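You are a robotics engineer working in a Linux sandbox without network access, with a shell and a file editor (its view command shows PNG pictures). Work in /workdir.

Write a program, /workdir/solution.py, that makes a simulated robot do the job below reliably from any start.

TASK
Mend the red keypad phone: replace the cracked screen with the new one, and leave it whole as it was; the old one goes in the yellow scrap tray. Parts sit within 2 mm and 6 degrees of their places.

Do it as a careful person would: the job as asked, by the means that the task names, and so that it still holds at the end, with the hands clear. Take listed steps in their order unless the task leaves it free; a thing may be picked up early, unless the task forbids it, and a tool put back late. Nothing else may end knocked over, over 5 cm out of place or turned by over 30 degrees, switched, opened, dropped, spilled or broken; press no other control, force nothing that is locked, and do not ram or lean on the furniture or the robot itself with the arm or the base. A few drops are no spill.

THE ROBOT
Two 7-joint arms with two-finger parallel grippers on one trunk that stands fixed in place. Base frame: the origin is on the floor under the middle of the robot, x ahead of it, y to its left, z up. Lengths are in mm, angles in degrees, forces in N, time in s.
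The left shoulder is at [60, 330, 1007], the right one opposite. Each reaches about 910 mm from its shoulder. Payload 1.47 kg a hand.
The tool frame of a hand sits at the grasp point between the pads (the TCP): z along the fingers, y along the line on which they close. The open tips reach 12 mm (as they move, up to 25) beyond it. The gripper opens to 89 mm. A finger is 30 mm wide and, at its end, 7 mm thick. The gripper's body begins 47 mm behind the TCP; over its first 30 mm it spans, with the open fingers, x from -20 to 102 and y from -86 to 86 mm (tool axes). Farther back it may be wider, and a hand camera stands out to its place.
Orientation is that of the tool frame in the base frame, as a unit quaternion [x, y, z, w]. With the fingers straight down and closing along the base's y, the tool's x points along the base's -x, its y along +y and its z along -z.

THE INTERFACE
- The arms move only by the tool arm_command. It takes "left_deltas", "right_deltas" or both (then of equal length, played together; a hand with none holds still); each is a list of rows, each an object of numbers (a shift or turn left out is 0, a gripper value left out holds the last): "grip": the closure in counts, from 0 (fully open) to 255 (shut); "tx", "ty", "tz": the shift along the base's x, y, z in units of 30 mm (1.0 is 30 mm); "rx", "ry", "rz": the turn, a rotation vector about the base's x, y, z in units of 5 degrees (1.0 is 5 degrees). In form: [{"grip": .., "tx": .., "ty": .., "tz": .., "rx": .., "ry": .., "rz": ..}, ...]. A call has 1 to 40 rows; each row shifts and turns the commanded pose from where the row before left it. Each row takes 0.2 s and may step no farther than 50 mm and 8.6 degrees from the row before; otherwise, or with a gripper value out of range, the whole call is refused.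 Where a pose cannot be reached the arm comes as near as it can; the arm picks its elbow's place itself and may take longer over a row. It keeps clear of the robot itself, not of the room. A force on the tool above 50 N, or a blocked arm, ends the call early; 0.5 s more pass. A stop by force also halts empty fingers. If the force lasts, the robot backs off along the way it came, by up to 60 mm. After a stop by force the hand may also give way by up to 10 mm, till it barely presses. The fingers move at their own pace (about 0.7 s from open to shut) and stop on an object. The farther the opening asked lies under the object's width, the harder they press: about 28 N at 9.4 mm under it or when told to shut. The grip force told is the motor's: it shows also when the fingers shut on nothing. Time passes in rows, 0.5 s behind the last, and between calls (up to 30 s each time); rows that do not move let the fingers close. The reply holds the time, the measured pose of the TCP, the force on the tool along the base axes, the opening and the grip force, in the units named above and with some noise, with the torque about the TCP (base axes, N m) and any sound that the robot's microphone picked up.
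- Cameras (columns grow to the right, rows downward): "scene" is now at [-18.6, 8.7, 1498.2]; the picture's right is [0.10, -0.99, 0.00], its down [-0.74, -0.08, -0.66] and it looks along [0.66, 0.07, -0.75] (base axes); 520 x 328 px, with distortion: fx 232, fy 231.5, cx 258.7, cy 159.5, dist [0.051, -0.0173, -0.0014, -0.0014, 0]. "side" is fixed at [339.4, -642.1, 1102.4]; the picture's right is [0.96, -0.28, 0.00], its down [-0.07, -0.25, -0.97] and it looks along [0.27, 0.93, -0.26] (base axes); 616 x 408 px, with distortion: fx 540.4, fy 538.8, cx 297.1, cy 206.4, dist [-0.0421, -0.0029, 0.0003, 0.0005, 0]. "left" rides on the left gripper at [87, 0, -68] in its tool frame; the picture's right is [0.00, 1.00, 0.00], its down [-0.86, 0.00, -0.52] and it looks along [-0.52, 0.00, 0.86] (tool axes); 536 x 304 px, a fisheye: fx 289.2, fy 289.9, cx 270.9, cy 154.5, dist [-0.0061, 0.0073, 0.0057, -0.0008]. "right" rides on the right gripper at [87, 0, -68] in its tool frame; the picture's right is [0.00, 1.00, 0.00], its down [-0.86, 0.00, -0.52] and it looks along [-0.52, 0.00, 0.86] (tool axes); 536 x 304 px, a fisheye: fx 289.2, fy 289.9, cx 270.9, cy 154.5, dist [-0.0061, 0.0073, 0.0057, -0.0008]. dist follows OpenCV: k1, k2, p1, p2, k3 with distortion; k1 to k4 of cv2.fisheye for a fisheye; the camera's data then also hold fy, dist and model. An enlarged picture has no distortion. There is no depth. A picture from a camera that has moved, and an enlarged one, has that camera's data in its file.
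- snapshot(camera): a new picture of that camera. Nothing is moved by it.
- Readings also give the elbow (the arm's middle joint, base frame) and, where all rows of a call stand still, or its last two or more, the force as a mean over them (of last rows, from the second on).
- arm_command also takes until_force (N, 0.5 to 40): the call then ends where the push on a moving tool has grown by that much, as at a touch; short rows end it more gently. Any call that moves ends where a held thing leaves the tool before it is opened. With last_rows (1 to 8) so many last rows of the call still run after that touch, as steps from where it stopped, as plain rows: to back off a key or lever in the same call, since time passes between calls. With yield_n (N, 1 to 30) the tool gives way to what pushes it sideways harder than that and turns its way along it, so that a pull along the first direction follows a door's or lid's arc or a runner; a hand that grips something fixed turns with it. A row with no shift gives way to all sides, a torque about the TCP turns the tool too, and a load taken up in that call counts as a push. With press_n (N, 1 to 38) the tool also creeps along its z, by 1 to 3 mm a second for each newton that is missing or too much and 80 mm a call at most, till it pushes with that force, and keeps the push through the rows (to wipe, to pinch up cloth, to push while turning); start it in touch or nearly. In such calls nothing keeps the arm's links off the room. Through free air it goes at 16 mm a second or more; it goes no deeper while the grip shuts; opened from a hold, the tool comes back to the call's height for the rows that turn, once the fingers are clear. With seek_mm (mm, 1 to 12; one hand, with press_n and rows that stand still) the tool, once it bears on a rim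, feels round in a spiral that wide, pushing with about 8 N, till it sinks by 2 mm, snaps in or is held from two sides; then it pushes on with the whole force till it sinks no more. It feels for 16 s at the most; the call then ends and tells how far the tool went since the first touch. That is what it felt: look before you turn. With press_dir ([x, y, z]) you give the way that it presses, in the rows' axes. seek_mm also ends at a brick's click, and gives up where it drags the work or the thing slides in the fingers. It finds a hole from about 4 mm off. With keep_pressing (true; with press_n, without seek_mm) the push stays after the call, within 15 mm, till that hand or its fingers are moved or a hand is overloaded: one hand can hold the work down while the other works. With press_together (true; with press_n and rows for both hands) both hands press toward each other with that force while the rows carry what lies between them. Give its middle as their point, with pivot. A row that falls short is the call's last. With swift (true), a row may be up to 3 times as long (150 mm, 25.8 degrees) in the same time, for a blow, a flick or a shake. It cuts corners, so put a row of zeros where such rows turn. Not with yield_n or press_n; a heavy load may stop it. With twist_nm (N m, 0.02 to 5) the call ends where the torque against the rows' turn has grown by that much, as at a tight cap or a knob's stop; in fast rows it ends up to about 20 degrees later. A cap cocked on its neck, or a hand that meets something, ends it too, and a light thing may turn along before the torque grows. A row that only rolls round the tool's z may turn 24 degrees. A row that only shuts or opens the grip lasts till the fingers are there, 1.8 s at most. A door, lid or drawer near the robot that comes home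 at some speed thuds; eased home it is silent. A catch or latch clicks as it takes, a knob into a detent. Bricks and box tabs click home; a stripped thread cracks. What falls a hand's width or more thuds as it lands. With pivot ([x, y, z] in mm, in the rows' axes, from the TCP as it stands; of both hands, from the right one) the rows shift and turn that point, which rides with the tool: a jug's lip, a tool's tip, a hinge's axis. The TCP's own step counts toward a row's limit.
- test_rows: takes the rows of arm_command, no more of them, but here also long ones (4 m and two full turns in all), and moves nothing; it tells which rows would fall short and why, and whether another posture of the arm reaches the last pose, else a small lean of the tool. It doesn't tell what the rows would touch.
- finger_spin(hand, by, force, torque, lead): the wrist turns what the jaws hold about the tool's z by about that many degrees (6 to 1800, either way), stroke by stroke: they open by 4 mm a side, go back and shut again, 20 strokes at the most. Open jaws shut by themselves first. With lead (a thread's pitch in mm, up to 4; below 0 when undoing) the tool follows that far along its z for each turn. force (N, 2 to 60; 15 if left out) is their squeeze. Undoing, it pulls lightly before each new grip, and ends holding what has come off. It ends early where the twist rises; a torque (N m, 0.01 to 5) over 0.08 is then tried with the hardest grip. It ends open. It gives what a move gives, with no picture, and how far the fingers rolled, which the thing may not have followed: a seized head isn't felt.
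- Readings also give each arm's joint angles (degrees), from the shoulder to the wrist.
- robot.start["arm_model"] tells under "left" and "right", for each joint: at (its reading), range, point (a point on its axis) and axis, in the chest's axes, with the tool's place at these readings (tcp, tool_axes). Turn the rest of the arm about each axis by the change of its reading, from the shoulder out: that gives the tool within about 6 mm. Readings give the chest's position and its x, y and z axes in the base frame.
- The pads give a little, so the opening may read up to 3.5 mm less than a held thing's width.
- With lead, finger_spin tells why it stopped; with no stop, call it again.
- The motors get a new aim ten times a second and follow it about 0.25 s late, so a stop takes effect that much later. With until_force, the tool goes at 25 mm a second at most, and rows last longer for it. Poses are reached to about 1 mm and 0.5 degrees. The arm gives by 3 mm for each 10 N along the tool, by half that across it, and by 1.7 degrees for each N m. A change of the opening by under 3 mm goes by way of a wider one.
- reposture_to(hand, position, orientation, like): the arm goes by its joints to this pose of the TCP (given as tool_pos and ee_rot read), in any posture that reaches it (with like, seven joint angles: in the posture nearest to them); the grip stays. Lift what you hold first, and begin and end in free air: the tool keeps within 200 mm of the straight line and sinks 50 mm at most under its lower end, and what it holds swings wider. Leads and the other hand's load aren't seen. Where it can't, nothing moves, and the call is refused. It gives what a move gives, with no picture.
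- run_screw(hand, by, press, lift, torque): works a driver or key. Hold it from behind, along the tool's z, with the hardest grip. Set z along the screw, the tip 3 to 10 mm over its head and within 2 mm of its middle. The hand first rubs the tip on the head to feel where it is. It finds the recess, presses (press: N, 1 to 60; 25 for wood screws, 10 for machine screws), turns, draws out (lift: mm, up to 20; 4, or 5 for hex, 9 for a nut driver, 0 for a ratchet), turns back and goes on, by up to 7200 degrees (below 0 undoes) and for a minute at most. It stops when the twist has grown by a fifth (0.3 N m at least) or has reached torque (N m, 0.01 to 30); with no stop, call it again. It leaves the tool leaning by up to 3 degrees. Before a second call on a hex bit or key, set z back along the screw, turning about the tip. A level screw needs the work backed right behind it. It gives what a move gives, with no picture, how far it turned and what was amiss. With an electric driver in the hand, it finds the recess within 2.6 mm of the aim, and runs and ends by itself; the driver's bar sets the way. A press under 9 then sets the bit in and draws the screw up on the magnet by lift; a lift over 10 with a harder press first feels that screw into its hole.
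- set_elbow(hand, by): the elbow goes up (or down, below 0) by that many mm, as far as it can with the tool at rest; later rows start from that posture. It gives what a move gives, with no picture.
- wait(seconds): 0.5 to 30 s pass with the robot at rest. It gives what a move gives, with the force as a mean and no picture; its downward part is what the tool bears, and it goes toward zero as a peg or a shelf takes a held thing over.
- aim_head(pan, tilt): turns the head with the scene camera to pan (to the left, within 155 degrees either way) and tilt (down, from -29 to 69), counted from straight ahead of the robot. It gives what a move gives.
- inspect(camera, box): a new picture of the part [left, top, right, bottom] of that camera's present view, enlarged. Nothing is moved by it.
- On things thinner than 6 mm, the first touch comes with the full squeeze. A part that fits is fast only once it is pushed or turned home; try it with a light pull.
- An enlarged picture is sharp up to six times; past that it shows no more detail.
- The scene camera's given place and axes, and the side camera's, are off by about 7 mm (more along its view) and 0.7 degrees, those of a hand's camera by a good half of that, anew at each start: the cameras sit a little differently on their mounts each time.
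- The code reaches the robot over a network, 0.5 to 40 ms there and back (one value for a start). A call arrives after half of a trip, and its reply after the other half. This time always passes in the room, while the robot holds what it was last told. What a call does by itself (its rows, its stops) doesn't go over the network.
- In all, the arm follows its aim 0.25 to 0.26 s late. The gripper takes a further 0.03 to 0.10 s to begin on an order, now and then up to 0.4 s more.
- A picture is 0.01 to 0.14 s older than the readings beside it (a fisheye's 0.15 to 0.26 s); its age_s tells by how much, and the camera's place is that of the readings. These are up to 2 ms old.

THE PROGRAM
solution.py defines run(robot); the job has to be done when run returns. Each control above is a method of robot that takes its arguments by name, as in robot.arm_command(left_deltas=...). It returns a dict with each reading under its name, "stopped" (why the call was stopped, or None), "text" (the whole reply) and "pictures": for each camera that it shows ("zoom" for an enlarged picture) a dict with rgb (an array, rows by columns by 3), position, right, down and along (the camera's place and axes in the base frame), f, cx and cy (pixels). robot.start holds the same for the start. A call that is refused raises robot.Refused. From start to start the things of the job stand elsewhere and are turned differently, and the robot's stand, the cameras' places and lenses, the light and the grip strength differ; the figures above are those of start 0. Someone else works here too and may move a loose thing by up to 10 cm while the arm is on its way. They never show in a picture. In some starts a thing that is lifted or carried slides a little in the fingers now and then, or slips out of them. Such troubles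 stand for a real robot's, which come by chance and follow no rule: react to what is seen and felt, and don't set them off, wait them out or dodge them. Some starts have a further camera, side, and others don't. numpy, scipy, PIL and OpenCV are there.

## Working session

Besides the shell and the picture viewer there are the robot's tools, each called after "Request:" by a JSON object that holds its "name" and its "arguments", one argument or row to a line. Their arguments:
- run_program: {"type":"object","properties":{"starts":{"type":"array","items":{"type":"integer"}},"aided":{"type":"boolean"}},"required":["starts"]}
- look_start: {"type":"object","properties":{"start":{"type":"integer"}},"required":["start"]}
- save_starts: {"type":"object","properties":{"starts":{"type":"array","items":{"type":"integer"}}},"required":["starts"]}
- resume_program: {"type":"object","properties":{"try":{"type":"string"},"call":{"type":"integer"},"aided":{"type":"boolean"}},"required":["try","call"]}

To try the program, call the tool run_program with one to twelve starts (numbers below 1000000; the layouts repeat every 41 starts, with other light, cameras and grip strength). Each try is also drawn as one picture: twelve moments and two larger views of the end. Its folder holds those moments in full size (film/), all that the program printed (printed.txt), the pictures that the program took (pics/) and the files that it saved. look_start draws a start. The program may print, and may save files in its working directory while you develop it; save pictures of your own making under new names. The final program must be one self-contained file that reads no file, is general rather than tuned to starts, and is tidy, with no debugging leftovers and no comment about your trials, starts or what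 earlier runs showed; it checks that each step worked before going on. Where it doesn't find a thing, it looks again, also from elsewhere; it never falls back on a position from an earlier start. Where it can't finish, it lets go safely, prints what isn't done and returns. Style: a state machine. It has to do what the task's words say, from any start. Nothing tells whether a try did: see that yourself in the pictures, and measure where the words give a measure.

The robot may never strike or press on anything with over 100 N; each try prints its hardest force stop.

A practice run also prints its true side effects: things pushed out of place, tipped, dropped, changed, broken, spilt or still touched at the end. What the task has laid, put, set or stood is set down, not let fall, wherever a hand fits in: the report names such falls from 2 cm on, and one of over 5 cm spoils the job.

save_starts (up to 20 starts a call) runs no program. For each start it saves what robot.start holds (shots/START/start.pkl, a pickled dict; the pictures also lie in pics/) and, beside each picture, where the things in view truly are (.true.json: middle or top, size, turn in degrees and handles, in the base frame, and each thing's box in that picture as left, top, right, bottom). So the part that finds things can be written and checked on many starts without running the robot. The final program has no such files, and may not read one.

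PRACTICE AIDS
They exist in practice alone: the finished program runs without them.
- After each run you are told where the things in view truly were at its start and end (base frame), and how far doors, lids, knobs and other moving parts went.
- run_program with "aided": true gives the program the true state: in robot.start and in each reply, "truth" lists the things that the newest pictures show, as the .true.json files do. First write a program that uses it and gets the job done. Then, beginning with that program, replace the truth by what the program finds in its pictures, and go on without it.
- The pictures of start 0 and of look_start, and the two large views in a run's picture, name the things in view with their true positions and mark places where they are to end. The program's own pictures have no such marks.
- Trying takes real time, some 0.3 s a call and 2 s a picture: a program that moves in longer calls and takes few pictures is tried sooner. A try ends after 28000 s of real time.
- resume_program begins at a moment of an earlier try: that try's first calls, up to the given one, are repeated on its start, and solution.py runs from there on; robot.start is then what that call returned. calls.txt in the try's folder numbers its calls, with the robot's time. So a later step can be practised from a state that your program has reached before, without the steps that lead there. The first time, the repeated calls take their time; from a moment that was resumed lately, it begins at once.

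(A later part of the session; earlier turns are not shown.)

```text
truly, parts that move: third left small parts cabinet drawer slides from 0 (shut) to 125 (open) mm: 0 at the start, 0 to 0 on the way, 0 at the end; kitchen scale tare button slides from 0 (shut) to 2 (open) mm: -0 at the start, -0 to -0 on the way, -0 at the end; bottom left small parts cabinet drawer slides from 0 (shut) to 125 (open) mm: 0 at the start, 0 to 0 on the way, 0 at the end; top left drawer slides from 0 (shut) to 280 (open) mm: 0 at the start, 0 to 0 on the way, 0 at the end; lower left drawer slides from 0 (shut) to 280 (open) mm: 0 at the start, 0 to 0 on the way, 0 at the end; top left small parts cabinet drawer slides from 0 (shut) to 125 (open) mm: 0 at the start, 0 to 0 on the way, 0 at the end; second left small parts cabinet drawer slides from 0 (shut) to 125 (open) mm: 0 at the start, 0 to 0 on the way, 0 at the end; second second small parts cabinet drawer slides from 0 (shut) to 125 (open) mm: 0 at the start, 0 to 0 on the way, 0 at the end
phone found at [550.  159.9 739.8]
cover: on the bench
battery: on the bench
inner frame: on the bench
board: on the bench
cracked screen: in the tray
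new screen: in the phone
board: in the phone
inner frame: in the phone
battery: in the phone
cover: in the phone
cracked screen: in the tray
the phone is mended

start 50012: the program ran to its end; ended at 610 s after 555 calls; force stops 0; side effects: none; picture: runs/032_start50012/film.png
truly, at the start (base frame, mm): new screen middle [562.0, -16.0, 751.0], turned -86.0 degrees; red front shell middle [700.0, 160.0, 760.0], turned -90.0 degrees; red battery cover middle [700.0, 160.0, 768.0], turned -90.0 degrees; yellow scrap tray top [700.0, 19.0, 744.0], turned 127.0 degrees; kitchen scale tare button middle [514.0, -305.0, 797.0], slid to -0.0 (shut 0.0, open 2.0); kitchen scale middle [600.0, -250.0, 787.0], turned -90.0 degrees; yellow scrap tray middle [700.0, 19.0, 752.0], turned 127.0 degrees; top left drawer middle [575.0, -316.0, 649.0], slid to 0.0 (shut 0.0, open 280.0)
truly, at the end (base frame, mm): new screen middle [723.0, 160.0, 759.0], turned -90.0 degrees; red front shell middle [700.0, 160.0, 760.0], turned -90.0 degrees; red battery cover middle [700.0, 160.0, 768.0], turned -90.0 degrees; cracked screen middle [701.0, 17.0, 746.0], turned -90.0 degrees; yellow scrap tray top [700.0, 19.0, 744.0], turned 127.0 degrees; phone leaflet middle [919.0, 127.0, 873.0], turned -94.0 degrees; kitchen scale tare button middle [514.0, -305.0, 797.0], slid to -0.0 (shut 0.0, open 2.0); yellow scrap tray middle [700.0, 19.0, 752.0], turned 127.0 degrees; kitchen scale middle [600.0, -250.0, 787.0], turned -90.0 degrees; second left small parts cabinet drawer middle [804.0, -230.0, 953.0], slid to 0.0 (shut 0.0, open 125.0); third left small parts cabinet drawer middle [804.0, -230.0, 880.0], slid to 0.0 (shut 0.0, open 125.0); second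 second small parts cabinet drawer middle [901.0, -230.0, 953.0], slid to 0.0 (shut 0.0, open 125.0)
truly, parts that move: kitchen scale tare button slides from 0 (shut) to 2 (open) mm: -0 at the start, -0 to -0 on the way, -0 at the end; top left drawer slides from 0 (shut) to 280 (open) mm: 0 at the start, 0 to 0 on the way, 0 at the end; lower left drawer slides from 0 (shut) to 280 (open) mm: 0 at the start, 0 to 0 on the way, 0 at the end; second left small parts cabinet drawer slides from 0 (shut) to 125 (open) mm: 0 at the start, 0 to 0 on the way, 0 at the end; third left small parts cabinet drawer slides from 0 (shut) to 125 (open) mm: 0 at the start, 0 to 0 on the way, 0 at the end; second second small parts cabinet drawer slides from 0 (shut) to 125 (open) mm: 0 at the start, 0 to 0 on the way, 0 at the end
phone found at [700.  160.2 740.3]
cover: on the bench
battery: on the bench
inner frame: on the bench
board: on the bench
cracked screen: in the tray
new screen: in the phone
board: in the phone
inner frame: in the phone
battery: in the phone
cover: in the phone
cracked screen: in the tray
the phone is mended

start 61873: the program ran to its end; ended at 781 s after 685 calls; force stops 0; side effects: none; picture: runs/032_start61873/film.png
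truly, at the start (base frame, mm): new screen middle [578.0, -51.0, 749.0], turned -91.0 degrees; red front shell middle [700.0, 160.0, 760.0], turned -90.0 degrees; red battery cover middle [700.0, 160.0, 768.0], turned -90.0 degrees; yellow scrap tray top [719.0, 31.0, 744.0], turned -54.0 degrees; kitchen scale tare button middle [514.0, -305.0, 797.0], slid to -0.0 (shut 0.0, open 2.0); kitchen scale middle [600.0, -250.0, 787.0], turned -90.0 degrees; top left small parts cabinet drawer middle [804.0, -230.0, 1026.0], slid to 0.0 (shut 0.0, open 125.0); second left small parts cabinet drawer middle [804.0, -230.0, 953.0], slid to 0.0 (shut 0.0, open 125.0); third left small parts cabinet drawer middle [804.0, -230.0, 880.0], slid to 0.0 (shut 0.0, open 125.0); top left drawer middle [575.0, -316.0, 649.0], slid to 0.0 (shut 0.0, open 280.0); yellow scrap tray middle [719.0, 31.0, 752.0], turned -54.0 degrees
truly, at the end (base frame, mm): new screen middle [723.0, 160.0, 759.0], turned -90.0 degrees; red front shell middle [700.0, 160.0, 760.0], turned -90.0 degrees; red battery cover middle [700.0, 160.0, 768.0], turned -90.0 degrees; cracked screen middle [721.0, 27.0, 746.0], turned -90.0 degrees; yellow scrap tray top [719.0, 31.0, 744.0], turned -54.0 degrees; phone leaflet middle [920.0, 252.0, 873.0], turned -93.0 degrees; kitchen scale tare button middle [514.0, -305.0, 797.0], slid to -0.0 (shut 0.0, open 2.0); yellow scrap tray middle [719.0, 31.0, 752.0], turned -54.0 degrees; kitchen scale middle [600.0, -250.0, 787.0], turned -90.0 degrees; top left small parts cabinet drawer middle [804.0, -230.0, 1026.0], slid to 0.0 (shut 0.0, open 125.0); second left small parts cabinet drawer middle [804.0, -230.0, 953.0], slid to 0.0 (shut 0.0, open 125.0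); third left small parts cabinet drawer middle [804.0, -230.0, 880.0], slid to 0.0 (shut 0.0, open 125.0); second second small parts cabinet drawer middle [901.0, -230.0, 953.0], slid to 0.0 (shut 0.0, open 125.0)
truly, parts that move: kitchen scale tare button slides from 0 (shut) to 2 (open) mm: -0 at the start, -0 to -0 on the way, -0 at the end; top left small parts cabinet drawer slides from 0 (shut) to 125 (open) mm: 0 at the start, 0 to 0 on the way, 0 at the end; second left small parts cabinet drawer slides from 0 (shut) to 125 (open) mm: 0 at the start, 0 to 0 on the way, 0 at the end; third left small parts cabinet drawer slides from 0 (shut) to 125 (open) mm: 0 at the start, 0 to 0 on the way, 0 at the end; top left drawer slides from 0 (shut) to 280 (open) mm: 0 at the start, 0 to 0 on the way, 0 at the end; third second small parts cabinet drawer slides from 0 (shut) to 125 (open) mm: 0 at the start, 0 to 0 on the way, 0 at the end; second second small parts cabinet drawer slides from 0 (shut) to 125 (open) mm: 0 at the start, 0 to 0 on the way, 0 at the end; lower left drawer slides from 0 (shut) to 280 (open) mm: 0 at the start, 0 to 0 on the way, 0 at the end
phone found at [700.1 160.  740.3]
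cover: on the bench
battery: on the bench
inner frame: on the bench
board: on the bench
cracked screen: in the tray
new screen: in the phone
board: in the phone
inner frame: in the phone
battery: in the phone
cover: in the phone
cracked screen: in the tray
the phone is mended

start 77777: the program ran to its end; ended at 588 s after 542 calls; force stops 0; side effects: none; picture: runs/032_start77777/film.png
truly, at the start (base frame, mm): new screen middle [560.0, -54.0, 749.0], turned -73.0 degrees; red front shell middle [700.0, 160.0, 760.0], turned -90.0 degrees; red battery cover middle [700.0, 160.0, 768.0], turned -90.0 degrees; yellow scrap tray top [681.0, 33.0, 744.0], turned 88.0 degrees; kitchen scale middle [600.0, -250.0, 787.0], turned -90.0 degrees; kitchen scale tare button middle [514.0, -305.0, 797.0], slid to -0.0 (shut 0.0, open 2.0); yellow scrap tray middle [681.0, 33.0, 752.0], turned 88.0 degrees; second left small parts cabinet drawer middle [804.0, -230.0, 953.0], slid to 0.0 (shut 0.0, open 125.0); third left small parts cabinet drawer middle [804.0, -230.0, 880.0], slid to 0.0 (shut 0.0, open 125.0); bottom left small parts cabinet drawer middle [804.0, -230.0, 807.0], slid to 0.0 (shut 0.0, open 125.0); top left drawer middle [575.0, -316.0, 649.0], slid to 0.0 (shut 0.0, open 280.0)
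truly, at the end (base frame, mm): new screen middle [722.0, 160.0, 759.0], turned -90.0 degrees; red front shell middle [700.0, 160.0, 760.0], turned -90.0 degrees; red battery cover middle [700.0, 160.0, 768.0], turned -90.0 degrees; cracked screen middle [681.0, 31.0, 746.0], turned -90.0 degrees; yellow scrap tray top [681.0, 33.0, 744.0], turned 88.0 degrees; yellow scrap tray middle [681.0, 33.0, 752.0], turned 88.0 degrees; kitchen scale tare button middle [514.0, -305.0, 797.0], slid to -0.0 (shut 0.0, open 2.0); phone leaflet middle [985.0, 157.0, 873.0], turned -80.0 degrees; kitchen scale middle [600.0, -250.0, 787.0], turned -90.0 degrees; second left small parts cabinet drawer middle [804.0, -230.0, 953.0], slid to 0.0 (shut 0.0, open 125.0); third left small parts cabinet drawer middle [804.0, -230.0, 880.0], slid to 0.0 (shut 0.0, open 125.0)
truly, parts that move: kitchen scale tare button slides from 0 (shut) to 2 (open) mm: -0 at the start, -0 to -0 on the way, -0 at the end; second left small parts cabinet drawer slides from 0 (shut) to 125 (open) mm: 0 at the start, 0 to 0 on the way, 0 at the end; third left small parts cabinet drawer slides from 0 (shut) to 125 (open) mm: 0 at the start, 0 to 0 on the way, 0 at the end; bottom left small parts cabinet drawer slides from 0 (shut) to 125 (open) mm: 0 at the start, 0 to 0 on the way, 0 at the end; top left drawer slides from 0 (shut) to 280 (open) mm: 0 at the start, 0 to 0 on the way, 0 at the end; lower left drawer slides from 0 (shut) to 280 (open) mm: 0 at the start, 0 to 0 on the way, 0 at the end
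phone found at [700.  159.9 739.6]
cover: on the bench
battery: on the bench
inner frame: on the bench
board: on the bench
cracked screen: in the tray
new screen: in the phone
board: slipped out of the fingers
board: in the phone
inner frame: in the phone
battery: in the phone
cover: in the phone
cracked screen: in the tray
the phone is mended

start 123456: the program ran to its end; ended at 547 s after 522 calls; force stops 0; side effects: none; picture: runs/032_start123456/film.png
truly, at the start (base frame, mm): new screen middle [391.0, 103.0, 742.0], turned -98.0 degrees; red front shell middle [550.0, 160.0, 760.0], turned -90.0 degrees; red battery cover middle [550.0, 160.0, 768.0], turned -90.0 degrees; yellow scrap tray top [557.0, 18.0, 744.0], turned -164.0 degrees; top left small parts cabinet drawer middle [654.0, -230.0, 1026.0], slid to 0.0 (shut 0.0, open 125.0); second left small parts cabinet drawer middle [654.0, -230.0, 953.0], slid to 0.0 (shut 0.0, open 125.0); kitchen scale middle [450.0, -250.0, 787.0], turned -90.0 degrees; third left small parts cabinet drawer middle [654.0, -230.0, 880.0], slid to 0.0 (shut 0.0, open 125.0); yellow scrap tray middle [557.0, 18.0, 752.0], turned -164.0 degrees; kitchen scale tare button middle [364.0, -305.0, 797.0], slid to -0.0 (shut 0.0, open 2.0); top left drawer middle [425.0, -316.0, 649.0], slid to 0.0 (shut 0.0, open 280.0); phone leaflet middle [786.0, 131.0, 873.0], turned -82.0 degrees
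truly, at the end (base frame, mm): new screen middle [573.0, 160.0, 759.0], turned -90.0 degrees; red front shell middle [550.0, 160.0, 760.0], turned -90.0 degrees; red battery cover middle [550.0, 160.0, 768.0], turned -90.0 degrees; cracked screen middle [557.0, 17.0, 746.0], turned -90.0 degrees; yellow scrap tray top [557.0, 18.0, 744.0], turned -164.0 degrees; top left small parts cabinet drawer middle [654.0, -230.0, 1026.0], slid to 0.0 (shut 0.0, open 125.0); kitchen scale tare button middle [364.0, -305.0, 797.0], slid to -0.0 (shut 0.0, open 2.0); phone leaflet middle [786.0, 131.0, 873.0], turned -82.0 degrees; second left small parts cabinet drawer middle [654.0, -230.0, 953.0], slid to 0.0 (shut 0.0, open 125.0); kitchen scale middle [450.0, -250.0, 787.0], turned -90.0 degrees; yellow scrap tray middle [557.0, 18.0, 752.0], turned -164.0 degrees; third left small parts cabinet drawer middle [654.0, -230.0, 880.0], slid to 0.0 (shut 0.0, open 125.0); second second small parts cabinet drawer middle [751.0, -230.0, 953.0], slid to 0.0 (shut 0.0, open 125.0); bottom left small parts cabinet drawer middle [654.0, -230.0, 807.0], slid to 0.0 (shut 0.0, open 125.0); third second small parts cabinet drawer middle [751.0, -230.0, 880.0], slid to 0.0 (shut 0.0, open 125.0)
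truly, parts that move: top left small parts cabinet drawer slides from 0 (shut) to 125 (open) mm: 0 at the start, 0 to 0 on the way, 0 at the end; second left small parts cabinet drawer slides from 0 (shut) to 125 (open) mm: 0 at the start, 0 to 0 on the way, 0 at the end; third left small parts cabinet drawer slides from 0 (shut) to 125 (open) mm: 0 at the start, 0 to 0 on the way, 0 at the end; kitchen scale tare button slides from 0 (shut) to 2 (open) mm: -0 at the start, -0 to -0 on the way, -0 at the end; top left drawer slides from 0 (shut) to 280 (open) mm: 0 at the start, 0 to 0 on the way, 0 at the end; second second small parts cabinet drawer slides from 0 (shut) to 125 (open) mm: 0 at the start, 0 to 0 on the way, 0 at the end; bottom left small parts cabinet drawer slides from 0 (shut) to 125 (open) mm: 0 at the start, 0 to 0 on the way, 0 at the end; third second small parts cabinet drawer slides from 0 (shut) to 125 (open) mm: 0 at the start, 0 to 0 on the way, 0 at the end
phone found at [550.  159.9 740.1]
cover: on the bench
battery: on the bench
inner frame: on the bench
board: on the bench
cracked screen: in the tray
new screen: in the phone
board: in the phone
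inner frame: in the phone
battery: in the phone
cover: in the phone
cracked screen: in the tray
the phone is mended

start 900001: the program ran to its end; ended at 565 s after 505 calls; force stops 0; side effects: none; picture: runs/032_start900001/film.png
truly, at the start (base frame, mm): new screen middle [531.0, 169.0, 742.0], turned -104.0 degrees; red front shell middle [650.0, 210.0, 760.0], turned -90.0 degrees; red battery cover middle [650.0, 210.0, 768.0], turned -90.0 degrees; yellow scrap tray top [612.0, 31.0, 744.0], turned 91.0 degrees; kitchen scale middle [550.0, -200.0, 787.0], turned -90.0 degrees; top left small parts cabinet drawer middle [754.0, -180.0, 1026.0], slid to 0.0 (shut 0.0, open 125.0); kitchen scale tare button middle [464.0, -255.0, 797.0], slid to -0.0 (shut 0.0, open 2.0); second left small parts cabinet drawer middle [754.0, -180.0, 953.0], slid to 0.0 (shut 0.0, open 125.0); third left small parts cabinet drawer middle [754.0, -180.0, 880.0], slid to 0.0 (shut 0.0, open 125.0); yellow scrap tray middle [612.0, 31.0, 752.0], turned 91.0 degrees; bottom left small parts cabinet drawer middle [754.0, -180.0, 807.0], slid to 0.0 (shut 0.0, open 125.0); top second small parts cabinet drawer middle [851.0, -180.0, 1026.0], slid to 0.0 (shut 0.0, open 125.0); second second small parts cabinet drawer middle [851.0, -180.0, 953.0], slid to 0.0 (shut 0.0, open 125.0); third second small parts cabinet drawer middle [851.0, -180.0, 880.0], slid to 0.0 (shut 0.0, open 125.0); top left drawer middle [525.0, -266.0, 649.0], slid to 0.0 (shut 0.0, open 280.0); bottom second small parts cabinet drawer middle [851.0, -180.0, 807.0], slid to 0.0 (shut 0.0, open 125.0)
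truly, at the end (base frame, mm): new screen middle [673.0, 210.0, 759.0], turned -90.0 degrees; red front shell middle [650.0, 210.0, 760.0], turned -90.0 degrees; red battery cover middle [650.0, 210.0, 768.0], turned -90.0 degrees; cracked screen middle [611.0, 27.0, 746.0], turned -90.0 degrees; yellow scrap tray top [612.0, 31.0, 744.0], turned 91.0 degrees; phone leaflet middle [850.0, 218.0, 873.0], turned -94.0 degrees; kitchen scale tare button middle [464.0, -255.0, 797.0], slid to -0.0 (shut 0.0, open 2.0); yellow scrap tray middle [612.0, 31.0, 752.0], turned 91.0 degrees; kitchen scale middle [550.0, -200.0, 787.0], turned -90.0 degrees; top left small parts cabinet drawer middle [754.0, -180.0, 1026.0], slid to 0.0 (shut 0.0, open 125.0); second left small parts cabinet drawer middle [754.0, -180.0, 953.0], slid to 0.0 (shut 0.0, open 125.0); third left small parts cabinet drawer middle [754.0, -180.0, 880.0], slid to 0.0 (shut 0.0, open 125.0); top second small parts cabinet drawer middle [851.0, -180.0, 1026.0], slid to 0.0 (shut 0.0, open 125.0); second second small parts cabinet drawer middle [851.0, -180.0, 953.0], slid to 0.0 (shut 0.0, open 125.0)
truly, parts that move: top left small parts cabinet drawer slides from 0 (shut) to 125 (open) mm: 0 at the start, 0 to 0 on the way, 0 at the end; kitchen scale tare button slides from 0 (shut) to 2 (open) mm: -0 at the start, -0 to -0 on the way, -0 at the end; second left small parts cabinet drawer slides from 0 (shut) to 125 (open) mm: 0 at the start, 0 to 0 on the way, 0 at the end; third left small parts cabinet drawer slides from 0 (shut) to 125 (open) mm: 0 at the start, 0 to 0 on the way, 0 at the end; bottom left small parts cabinet drawer slides from 0 (shut) to 125 (open) mm: 0 at the start, 0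 to 0 on the way, 0 at the end; top second small parts cabinet drawer slides from 0 (shut) to 125 (open) mm: 0 at the start, 0 to 0 on the way, 0 at the end; second second small parts cabinet drawer slides from 0 (shut) to 125 (open) mm: 0 at the start, 0 to 0 on the way, 0 at the end; third second small parts cabinet drawer slides from 0 (shut) to 125 (open) mm: 0 at the start, 0 to 0 on the way, 0 at the end
phone found at [650.2 209.9 739.6]
cover: on the bench
battery: on the bench
inner frame: on the bench
board: on the bench
cracked screen: in the tray
new screen: in the phone
board: in the phone
inner frame: in the phone
battery: in the phone
cover: in the phone
cracked screen: in the tray
the phone is mended
```

```bash
cd /workdir && cmp solution.py dev/main.py && echo same && wc -l solution.py && ls runs | grep '^032' && cat runs/032_start61873/printed.txt | head -50 && cat endpics.py
```

```text
same
1182 solution.py
032_start123456
032_start34
032_start35
032_start36
032_start37
032_start38
032_start39
032_start40
032_start50012
032_start61873
032_start77777
032_start900001
phone found at [700.1 160.  740.3]
cover: on the bench
battery: on the bench
inner frame: on the bench
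board: on the bench
cracked screen: in the tray
new screen: in the phone
board: in the phone
inner frame: in the phone
battery: in the phone
cover: in the phone
cracked screen: in the tray
the phone is mended
"""montage of the last look at each seated part: the last picture over the phone before the hand leaves for the next part"""
import sys,glob,json,numpy as np,re
from PIL import Image,ImageDraw
rows=[]
for run in sys.argv[1:]:
    d=glob.glob('runs/'+run)[0]
    ph=[float(x) for x in re.search(r'found at \[(.*)\]',open(d+'/printed.txt').read()).group(1).split()]
    seq=[]
    for f in sorted(glob.glob(d+'/pics/*_zoom.json'),key=lambda f:int(f.split('/')[-1].split('_')[0])):
        j=json.load(open(f)); p=np.array(j['position']); im=Image.open(f[:-5]+'.png')
        ray=np.array(j['along'])+np.array(j['right'])*(im.width/2-j['cx'])/j['f']+np.array(j['down'])*(im.height/2-j['cy'])/j['f']
        hit=p+ray*(765-p[2])/ray[2]
        seq.append((f,np.linalg.norm(hit[:2]-ph[:2])<45 and 900<p[2]<990,p[2]))
    ends=[seq[i][0] for i in range(1,len(seq)) if seq[i][1] and seq[i-1][1] and (i==len(seq)-1 or not seq[i+1][1] and seq[i+1][2]>900)]
    rows.append((run,[Image.open(f[:-5]+'.png') for f in ends[-5:]]))
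S=270
M=Image.new('RGB',(5*S,S*len(rows)))
for r,(run,ims) in enumerate(rows):
    for c,im in enumerate(ims):
        im.thumbnail((S,S)); M.paste(im,(c*S,r*S))
    ImageDraw.Draw(M).text((3,r*S+3),run,fill=(255,255,0))
M.save('m.png')
```

```bash
cd /workdir && cat solution.py | head -520
```

```text
"""Mends the keypad phone: takes it apart, swaps the screen and closes it again.

The left hand does the work. Its camera is calibrated on the phone's fixture and learns each
part's look while the part still sits in the phone. With that look the part is later found
on the bench, measured in the fingers and checked in its seat.

Lengths are in mm, angles in degrees, forces in N. The phone's frame has its origin on the
bench under the phone's middle and x toward the lens; a part's frame has the same axes, with
its origin in the middle of the part's underside.
"""
from collections import Counter
from dataclasses import dataclass, field, replace
from itertools import product

import cv2
import numpy as np
from scipy.optimize import least_squares
from scipy.spatial.transform import Rotation

BENCH_GUESS = 740.0     # usual bench height; only starts the search, the true one is measured
RES = 5.0               # pixels per mm of the stored looks
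TOUCH = 2.5             # force that counts as a touch
SLIDE_IN = 6.0          # force that takes a snap fit over its lead-in
SNAP_PUSH = 14.0        # force that sends a snap fit home
SNAP_PULL = 2.5         # light pull that a closed snap fit withstands
DRAG_PUSH = 4.0         # force on a part that is dragged over the bench
SQUEEZE = 10.0          # how far under a part's width the fingers are told to close
CLEARANCE = 8.0         # a carried part's gap over the highest thing in its way
TRAY_RIM, TRAY_FLOOR, TRAY_INSIDE = 25.0, 4.0, 100.0
PHONE, FIXTURE = (125.0, 59.0), (150.0, 100.0)
MOST_TRIES = 15         # grasps and drags allowed for one step


class GiveUp(Exception):
    """The job cannot be finished; the message tells why."""


# ------------------------------------------------------------------------------- geometry

def turn(x=0.0, y=0.0, z=0.0):
    return Rotation.from_rotvec(np.radians([x, y, z]))


def hand_down(yaw=0.0, lean=0.0):
    """Fingers down. At yaw 0 the camera is on the far side; lean swings the fingers toward it."""
    return turn(z=yaw) * turn(y=-lean) * turn(x=180)


def tip_reach(opening):
    """How far the fingertips stand beyond the TCP at this opening."""
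    return float(np.interp(opening, [0, 19, 33, 44, 54, 65, 75, 89],
                           [24.6, 25.2, 24.7, 23.6, 22.3, 20.1, 17.4, 12.2]))


class Pose:
    """A rigid frame: position p and rotation r."""

    def __init__(self, p=(0, 0, 0), r=None):
        self.p = np.array(p, float)
        self.r = Rotation.identity() if r is None else r

    def __mul__(self, other):
        return Pose(self.apply(other.p), self.r * other.r)

    def inv(self):
        return Pose(-self.r.inv().apply(self.p), self.r.inv())

    def apply(self, points):
        return np.asarray(points, float) @ self.r.as_matrix().T + self.p

    def step(self, x=0.0, y=0.0, z=0.0, rx=0.0, ry=0.0, rz=0.0):
        """This frame shifted and turned along its own axes."""
        return self * Pose((x, y, z), turn(rx, ry, rz))

    def shifted(self, shift):
        return Pose(self.p + shift, self.r)

    def raised(self, dz):
        return self.shifted((0, 0, dz))

    def at_height(self, z):
        return self.raised(z - self.p[2])

    def level(self):
        return Pose(self.p, turn(z=self.yaw))

    def offset(self, other):
        """The step that leads from this frame to the other."""
        between = self.inv() * other
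        return np.r_[between.p, np.degrees(between.r.as_rotvec())]

    @property
    def yaw(self):
        x, y, _ = self.r.apply([1, 0, 0])
        return float(np.degrees(np.arctan2(y, x)))


def outline(pose, size, z=0.0):
    """The corners of a rectangle that lies in the frame at height z."""
    return pose.apply([(a * size[0] / 2, b * size[1] / 2, z)
                       for a, b in ((1, 1), (1, -1), (-1, -1), (-1, 1))])


# --------------------------------------------------------------------------------- models

@dataclass
class Grip:
    """A way to hold a part; tip is where the fingertips' lowest edge goes, in its frame."""
    tip: tuple
    width: float
    opening: float
    yaw: float = 0.0
    lean: float = 0.0
    reversed: bool = field(default=False, compare=False)

    @property
    def tool(self):
        """The tool's pose in the part's frame. Leaning fingertips dip with their rear corner."""
        r = hand_down(self.yaw, self.lean)
        side = np.sign(self.lean)
        corner = self.tip - turn(z=self.yaw).apply((8 * side, 0, 0))
        tool = Pose(corner - r.apply((-15 * side, 0, tip_reach(self.width))), r)
        return tool.step(rz=180 * self.reversed)


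@dataclass
class Mark:
    """A small patch of a thing's look, at a known point of its frame."""
    point: np.ndarray
    look: np.ndarray


@dataclass(eq=False)
class Thing:
    """Something that is found by its face, a top view that lies at face_z in its frame."""
    name: str
    size: tuple
    face_z: float
    face: np.ndarray = None
    marks: list = field(default_factory=list)
    pose: Pose = None


@dataclass(eq=False)
class Part(Thing):
    """A part of the phone. It is seated with the first of its grips only."""
    seat: tuple = (0, 0, 0)     # its place in the phone's frame
    grips: tuple = ()
    areas: tuple = ()           # (x, y, z, length, width) of flat areas that bear marks
    lead: float = 0.0           # height over the seat from which it can touch the phone
    snaps: bool = False
    seated: bool = False        # whether it was felt and seen to go home


def sketch(size, ground, *boxes):
    """Paints rounded boxes (x, y, length, width, radius, colour) on a plain ground."""
    x, y = np.meshgrid(*[(np.arange(int(s * RES)) - (int(s * RES) - 1) / 2) / RES for s in size],
                       indexing="ij")
    image = np.ones(x.shape + (3,)) * ground
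    for cx, cy, length, width, radius, colour in boxes:
        dx, dy = abs(x - cx) - length / 2 + radius, abs(y - cy) - width / 2 + radius
        outside = np.hypot(dx.clip(0), dy.clip(0)) + np.maximum(dx, dy).clip(max=0) - radius
        image += np.clip(0.5 - outside / 0.35, 0, 1)[..., None] * (colour - image)
    return image.astype(np.float32)


def cut_mark(face, point, side):
    centre = [(face.shape[k] - 1) / 2 + point[k] * RES for k in (1, 0)]
    return Mark(np.array(point, float), cv2.getRectSubPix(face, (int(side * RES),) * 2, centre))


BLUE, RED, YELLOW = (110, 170, 210), (200, 55, 50), (225, 195, 35)
BLACK, STEEL, WHITE = (40, 42, 45), (180, 190, 195), (225, 232, 235)


def phone_model():
    """The closed phone in its fixture, marked by its lens, its speaker and four screws."""
    screws = list(product((-42, 42), (-36, 36)))
    face = sketch((170, 116), BLUE, (0, 0, *FIXTURE, 6, STEEL),
                  *[(x, y * 0.95, 16, 14, 1, BLACK) for x, y in screws], (0, 0, *PHONE, 10, RED),
                  (42, 0, 10.8, 10.8, 5.4, (75, 80, 85)), (42, 0, 8.4, 8.4, 4.2, (25, 28, 32)),
                  (42, 0, 3.4, 3.4, 1.7, (50, 58, 100)),
                  *[(25.2 + 2.4 * k, 0, 1.0, 16, 0, BLACK) for k in range(-2, 3)])
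    screw = sketch((8.6, 8.6), BLACK, (0, 0, 6.8, 6.8, 3.4, WHITE),
                   (0, 0, 4.6, 0.5, 0, BLACK), (0, 0, 0.5, 4.6, 0, BLACK))
    top = 37.3
    marks = [cut_mark(face, (42, 0, top), 14), cut_mark(face, (25.2, 0, top), 20)]
    return Thing("phone", (170, 116), 20.0, face,
                 marks + [Mark(np.array([x, y, 18.4]), screw) for x, y in screws])


def tray_model():
    return Thing("scrap tray", (110, 110), 16.0,
                 sketch((134, 134), BLUE, (0, 0, 110, 110, 10, YELLOW)))


def screen_model(name):
    """A screen goes in held by its ends, with the hand leaning so that only a corner of each
    fingertip dips between the posts of the shell."""
    return Part(name, (44, 36, 5), 4.9, seat=(23, 0, 16), lead=6,
                grips=(Grip((0, 0, 0.8), 44, 51, -90, 15), Grip((0, 0, 0.8), 36, 44)),
                areas=((0, 0, 4.9, 34, 24),))


def new_screen_model():
    """The new screen is known by its green label and its orange ribbon."""
    part = screen_model("new screen")
    part.face = sketch((42, 34), WHITE, (14, 0, 4.4, 24, 0, (160, 166, 172)),
                       (0, 0, 11.4, 20, 1.6, (70, 190, 105)), (0, 0, 4.4, 15, 0, (160, 215, 180)),
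                       (-17, 0, 11, 18, 0, (215, 130, 55)),
                       (-13.3, 0, 2.3, 13.4, 0, (240, 215, 135)))
    part.marks = [cut_mark(part.face, (x, y, 4.9), 5.6)
                  for x, y in product((5.4, -5.4), (-10, 10))]
    part.marks += [cut_mark(part.face, (-12.5, y, 4.9), 8) for y in (-8, 8)]
    return part


def layer_models():
    """The parts over the screen, from the outside in."""
    def along(z, width, opening):
        return tuple(Grip((x, 0, z), width, opening) for x in (0, 25, -25))

    return [
        Part("cover", (*PHONE, 18.3), 18.3, seat=(0, 0, 19), lead=15, snaps=True,
             grips=along(5, 59, 74), areas=((33, 0, 18.3, 32, 20),)),
        Part("battery", (52, 34, 6), 6, seat=(-14, 0, 29), lead=7,
             grips=(Grip((0, 0, 2), 34, 44), Grip((0, 0, 2), 52, 60, -90)),
             areas=((12, 0, 6, 18, 24), (-9, 0, 6, 22, 24))),
        Part("inner frame", (120, 54, 16), 14, seat=(0, 0, 17), lead=12, snaps=True,
             grips=along(5.5, 54, 68), areas=((32, 0, 16, 32, 26), (-14, 0, 12, 34, 24))),
        Part("board", (110, 44, 5), 2.5, seat=(0, 0, 22), lead=8,
             grips=(Grip((7, -2, 1.8), 26, 35), Grip((12, -2, 1.8), 26, 38),
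                    Grip((0, 0, -2), 44, 52)),
             areas=((11, -2, 4.9, 20, 16), (41, -8, 1.6, 16, 16), (-39, 0, 1.6, 8, 24))),
    ]


# --------------------------------------------------------------------------------- vision

class View:
    """An enlarged (distortion-free) picture with the pose of its camera."""

    def __init__(self, picture, camera, hand=None):
        self.camera, self.hand = camera, hand
        self.lens = np.array([[picture["f"], 0, picture["cx"]],
                              [0, picture.get("fy", picture["f"]), picture["cy"]], [0, 0, 1]])
        self.blurred = {0: np.asarray(picture["rgb"], np.float32)}

    def flatten(self, plane, shape, res):
        """The picture as it falls on the plane: rows along its x, columns along its y."""
        local = self.camera.inv() * plane
        axes = local.r.as_matrix() / res
        corner = local.p - axes[:, :2] @ ((np.array(shape[:2]) - 1) / 2)
        blur = int(self.lens[0, 0] / np.linalg.norm(local.p) / res / 1.4)
        if blur not in self.blurred:
            self.blurred[blur] = cv2.GaussianBlur(self.blurred[0], (0, 0), 0.7 * blur)
        return cv2.warpPerspective(
            self.blurred[blur], self.lens @ np.c_[axes[:, 1], axes[:, 0], corner],
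            (int(shape[1]), int(shape[0])), flags=cv2.INTER_CUBIC | cv2.WARP_INVERSE_MAP,
            borderValue=(90, 90, 90))

    def along_ray(self, pose, dz):
        """The pose slid up by dz along the line of sight."""
        ray = self.camera.p - pose.p
        return pose.shifted(ray * dz / ray[2])

    def match(self, plane, look, res, search, by_colour=False):
        """Slides a look over the plane; gives the best score and the plane shifted there.

        The score tells how well the pattern agrees; by_colour gives the colours half the say.
        Without it the nearest place is favoured, since small patterns such as slots repeat.
        """
        margin = int(np.ceil(search * res))
        seen = self.flatten(plane, np.add(look.shape[:2], 2 * margin), res)
        scores = cv2.matchTemplate(seen, look, cv2.TM_CCOEFF_NORMED)
        if by_colour:
            rows = [image.reshape(len(image), -1) for image in (seen, look)]
            scores = (scores + cv2.matchTemplate(*rows, cv2.TM_CCOEFF_NORMED)[:, ::3]) / 2
            ranks = scores
        else:
            ranks = scores - 0.06 * np.sum((np.indices(scores.shape) / margin - 1) ** 2, axis=0)
        i, j = np.unravel_index(np.argmax(ranks[1:-1, 1:-1]), np.subtract(ranks.shape, 2))
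        shift = []
        for k, (low, mid, high) in ((i, scores[i:i + 3, j + 1]), (j, scores[i + 1, j:j + 3])):
            between = np.clip((high - low) / max(4 * mid - 2 * low - 2 * high, 1e-6), -1, 1)
            shift.append((k + 1 + between - margin) / res)
        return float(scores[i + 1, j + 1]), plane.step(*shift)


def scan(view, thing, guesses, search, res=1.0):
    """Tries a thing's face around each guessed pose; gives (score, pose), the best first."""
    shape = [int(round(n * res / RES)) for n in thing.face.shape[1::-1]]
    face = cv2.resize(thing.face, shape, interpolation=cv2.INTER_AREA)
    hits = [view.match(guess.step(z=thing.face_z), face, res, search, True) for guess in guesses]
    return sorted(((score, plane.step(z=-thing.face_z)) for score, plane in hits),
                  key=lambda hit: -hit[0])


def climb(view, thing, pose):
    """Improves a rough pose by ever smaller turns and changes of distance; gives (score, pose)."""
    for size in (1, 1, 1, 1, 0.5, 0.5, 0.5, 0.25, 0.25):
        face = pose.step(z=thing.face_z)
        moves = [face]
        for amount in (-size, size):
            moves += [face.step(rx=14 * amount), face.step(ry=14 * amount),
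                      face.step(rz=5 * amount), view.along_ray(face, 10 * amount)]
        score, pose = scan(view, thing, [move.step(z=-thing.face_z) for move in moves], 5, 1.2)[0]
    return score, pose


def sight(view, marks, pose, search):
    """The marks that show near where the pose puts them: their numbers and camera rays."""
    numbers, rays = [], []
    for number, mark in enumerate(marks):
        score, plane = view.match(pose.step(*mark.point), mark.look, RES, search)
        if score > 0.72:
            ray = view.camera.inv().apply(plane.p)
            numbers.append(number)
            rays.append(ray / np.linalg.norm(ray))
    return numbers, np.reshape(rays, (-1, 3))


def ray_gaps(camera, rays, points):
    """By how much each of a camera's rays misses its point."""
    return np.cross(rays, camera.inv().apply(points))[:, :2]


def fit(thing, guess, views, search, slack=(20,) * 6):
    """The pose that lays a thing's marks on what the views show, or None if they don't show it.

    slack tells how far the pose is expected to be from the guess along each of its six steps.
    """
    points = np.array([mark.point for mark in thing.marks])
    step = np.zeros(6)
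    for attempt, near in enumerate((2.5, 2.0, 1.0)):
        pose = guess.step(*step)
        seen = []
        for view in views:
            start = pose if attempt == 2 else scan(view, thing, [pose], search, 2.0)[0][1]
            seen.append((view, *sight(view, thing.marks, start, near)))

        def gaps(step):
            return [ray_gaps(view.camera, rays, guess.step(*step).apply(points[numbers]))
                    for view, numbers, rays in seen]

        step = least_squares(lambda s: np.r_[np.concatenate(gaps(s)).ravel(), 0.1 * s / slack],
                             step, loss="soft_l1", f_scale=0.15).x
    agreeing = min(np.sum(np.linalg.norm(gap, axis=1) < 0.6) for gap in gaps(step))
    return guess.step(*step) if agreeing >= max(3, 0.45 * len(points)) else None


def discover(part, rough, view):
    """The pose of a part that lies shifted, turned or tilted near a rough one, or None."""
    middle = view.along_ray(rough.level(), 10)
    tilts = (0, 0), (25, 0), (-25, 0), (50, 0), (-50, 0), (0, 40), (0, -40)
    guesses = [middle.step(x, y, rz=yaw).step(rx=rx, ry=ry) for x, y, yaw, (rx, ry)
               in product((-40, 0, 40), (-40, 0, 40), range(-48, 49, 12), tilts)]
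    hits = [climb(view, part, pose) for _, pose in scan(view, part, guesses, 22, 0.6)[:5]]
    for _, pose in sorted(hits, key=lambda hit: -hit[0]):
        pose = fit(part, pose, [view], 4, (8,) * 6)
        if pose:
            return pose
    return None


def learn_look(part, pose, views):
    """Takes a part's face and marks from views of it at a known pose."""
    first = views[0]
    part.face = first.flatten(pose.step(z=part.face_z), (np.array(part.size[:2]) - 3) * RES, RES)
    part.marks = []
    for *middle, length, width in part.areas:
        area = first.flatten(pose.step(*middle), (length * RES, width * RES), RES).mean(axis=2)
        corners = cv2.goodFeaturesToTrack(area, 8, 0.06, 6 * RES, blockSize=13)
        for column, row in [] if corners is None else corners[:, 0]:
            point = np.add(middle, (row / RES - length / 2, column / RES - width / 2, 0))
            mark = Mark(point, first.flatten(pose.step(*point), (9 * RES, 9 * RES), RES))
            rays = [sight(view, [mark], pose, 2.0)[1] for view in views]
            if all(len(ray) for ray in rays):
                found = least_squares(lambda p: np.append(
                    [ray_gaps(v.camera, ray, pose.apply([p])) for v, ray in zip(views, rays)],
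                    p[2] - middle[2]), point)
                if np.abs(found.fun).max() < 0.6:
                    part.marks.append(Mark(found.x, mark.look))


def calibrate(phone, views, mount):
    """Finds the camera's true mount on the hand and the phone's pose together, or None."""
    points = np.array([mark.point for mark in phone.marks])
    x = np.zeros(10 + points.size)

    def unpack(x):
        pose = phone.pose.step(*x[6:9], rz=x[9])
        return mount.step(*x[:6]), pose, pose.apply(points + x[10:].reshape(-1, 3))

    def gaps(x):
        camera, _, places = unpack(x)
        return np.concatenate([ray_gaps(view.hand * camera, rays, places[numbers])
                               for view, numbers, rays in seen])

    slack = np.r_[5, 5, 5, 1, 1, 1, 30, 30, 30, 10, np.full(points.size, 0.2)]
    lens = phone.marks[0]
    for attempt, near in enumerate((3.0, 8.0, 4.0, 1.2)):
        camera, pose, _ = unpack(x)
        seen = []
        for view in views:
            view.camera = view.hand * camera
            start = pose if attempt else view.match(
                pose.step(*lens.point), lens.look, RES, 25)[1].step(*-lens.point)
            seen.append((view, *sight(view, phone.marks, start, near)))
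        x = least_squares(lambda x: np.r_[gaps(x).ravel(), 0.1 * x / slack], x,
                          loss="soft_l1", f_scale=0.15).x
    agreeing = np.sum(np.linalg.norm(gaps(x), axis=1) < 0.5)
    return unpack(x)[:2] if agreeing >= 3 * len(views) else None


def clutter(image):
    """1 where a top view of the work area shows something other than the bench, else 0."""
    logs = np.log(cv2.GaussianBlur(image, (0, 0), 1.5).clip(5))
    tint = logs - logs.mean(axis=2, keepdims=True)
    return np.float32(np.linalg.norm(tint - np.median(tint, axis=(0, 1)), axis=2) > 0.17)


def camera_pose(picture):
    axes = np.array([picture["right"], picture["down"], picture["along"]], float).T
    return Pose(picture["position"], Rotation.from_matrix(axes))


# ------------------------------------------------------------------------------------ arm

class Arm:
    """One arm with its gripper and its camera."""

    UPPER_ARM, FOREARM, HAND, WRIST_OFFSET = 297.7, 351.2, 246.8, 76.0

    def __init__(self, robot, side):
        self.robot, self.side = robot, side
        self.model = robot.start["arm_model"][side]
        self.chest = Pose(robot.start["chest position"],
                          Rotation.from_matrix(np.transpose(robot.start["chest axes"])))
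        self.shoulder = self.chest.apply(self.model["point"][0])
        self.note(robot.start)
        self.aim = self.pose
        self.optics = robot.start["pictures"][side]
        self.drawn_mount = self.mount = self.pose.inv() * camera_pose(self.optics)

    def note(self, reply):
        side = self.side
        self.pose = Pose(reply[side + "_tool_pos"], Rotation.from_quat(reply[side + "_ee_rot"]))
        self.width, self.squeeze = reply[side + "_width"], reply[side + "_gripper_force"]
        self.joints = reply[side + "_joint angles"]
        self.stopped, self.text = reply["stopped"], reply["text"]

    def rows(self, start, goal, stride):
        """Equal rows between two poses; a wide turn goes the way that the wrist allows."""
        if abs(goal.yaw - start.yaw) > 150:
            middle = Pose((start.p + goal.p) / 2, hand_down((start.yaw + goal.yaw) / 2))
            return self.rows(start, middle, stride) + self.rows(middle, goal, stride)
        shift, twist = goal.p - start.p, np.degrees((goal.r * start.r.inv()).as_rotvec())
        count = max(1, int(np.ceil(max(np.linalg.norm(shift) / stride, np.linalg.norm(twist) / 8))))
        row = zip(("tx", "ty", "tz", "rx", "ry", "rz"), np.r_[shift / 30, twist / 5] / count)
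        return [{key: float(value) for key, value in row}] * count

    def play(self, rows, **options):
        """Runs rows; False if they were cut short."""
        for first in range(0, len(rows), 40):
            self.note(self.robot.arm_command(**{self.side + "_deltas": rows[first:first + 40]},
                                             **options))
            if self.stopped or "out of reach" in self.text:
                self.aim = self.pose
                return False
        return True

    def move(self, goal, stride=35.0, **options):
        """Goes straight to a pose; False if stopped. A link that brushes something is drawn in."""
        for _ in range(2):
            rows = self.rows(self.aim, goal, stride)
            self.aim = goal
            arrived = self.play(rows, **options)
            if "leant on" not in self.text:
                return arrived
            self.take_posture(self.pose.raised(40))
        raise GiveUp("something is in the arm's way")

    def rise(self, distance, stride=10.0, **options):
        return self.move(self.aim.raised(distance), stride, **options)

    def feel(self, goal, force=TOUCH, stride=1.0):
        """Goes on till the push has grown by the force twice in one place; True if it has."""
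        for attempt in range(8):
            before = self.pose
            if self.move(goal, stride, until_force=force):
                return False
            if attempt and before.offset(self.pose)[2] < 0.7:
                break
        return True

    def feel_down(self, distance, force=TOUCH, stride=1.0):
        return self.feel(self.aim.raised(-distance), force, stride)

    def align(self, goal):
        """Moves to a nearby pose and takes out what the joints' friction leaves."""
        self.move(goal, 4.0)
        for _ in range(5):
            shift, twist = goal.p - self.pose.p, (goal.r * self.pose.r.inv()).as_rotvec()
            if np.all(np.abs([*shift, np.degrees(np.linalg.norm(twist))]) < (0.35, 0.35, 1, 0.35)):
                return
            nudge = Pose(goal.p + 0.6 * shift, Rotation.from_rotvec(0.6 * twist) * goal.r)
            if not self.play(self.rows(goal, nudge, 4.0)):
                return

    def can_reach(self, goal):
        reply = self.robot.test_rows(**{self.side + "_deltas": self.rows(self.aim, goal, 1000.0)})
        return "short" not in reply["text"]

    def set_opening(self, opening):
        self.play([{"grip": int(round(255 * (1 - opening / 89)))}])

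    def holds(self, width):
        return abs(self.width - width) < 3.5 and self.squeeze > 4
```

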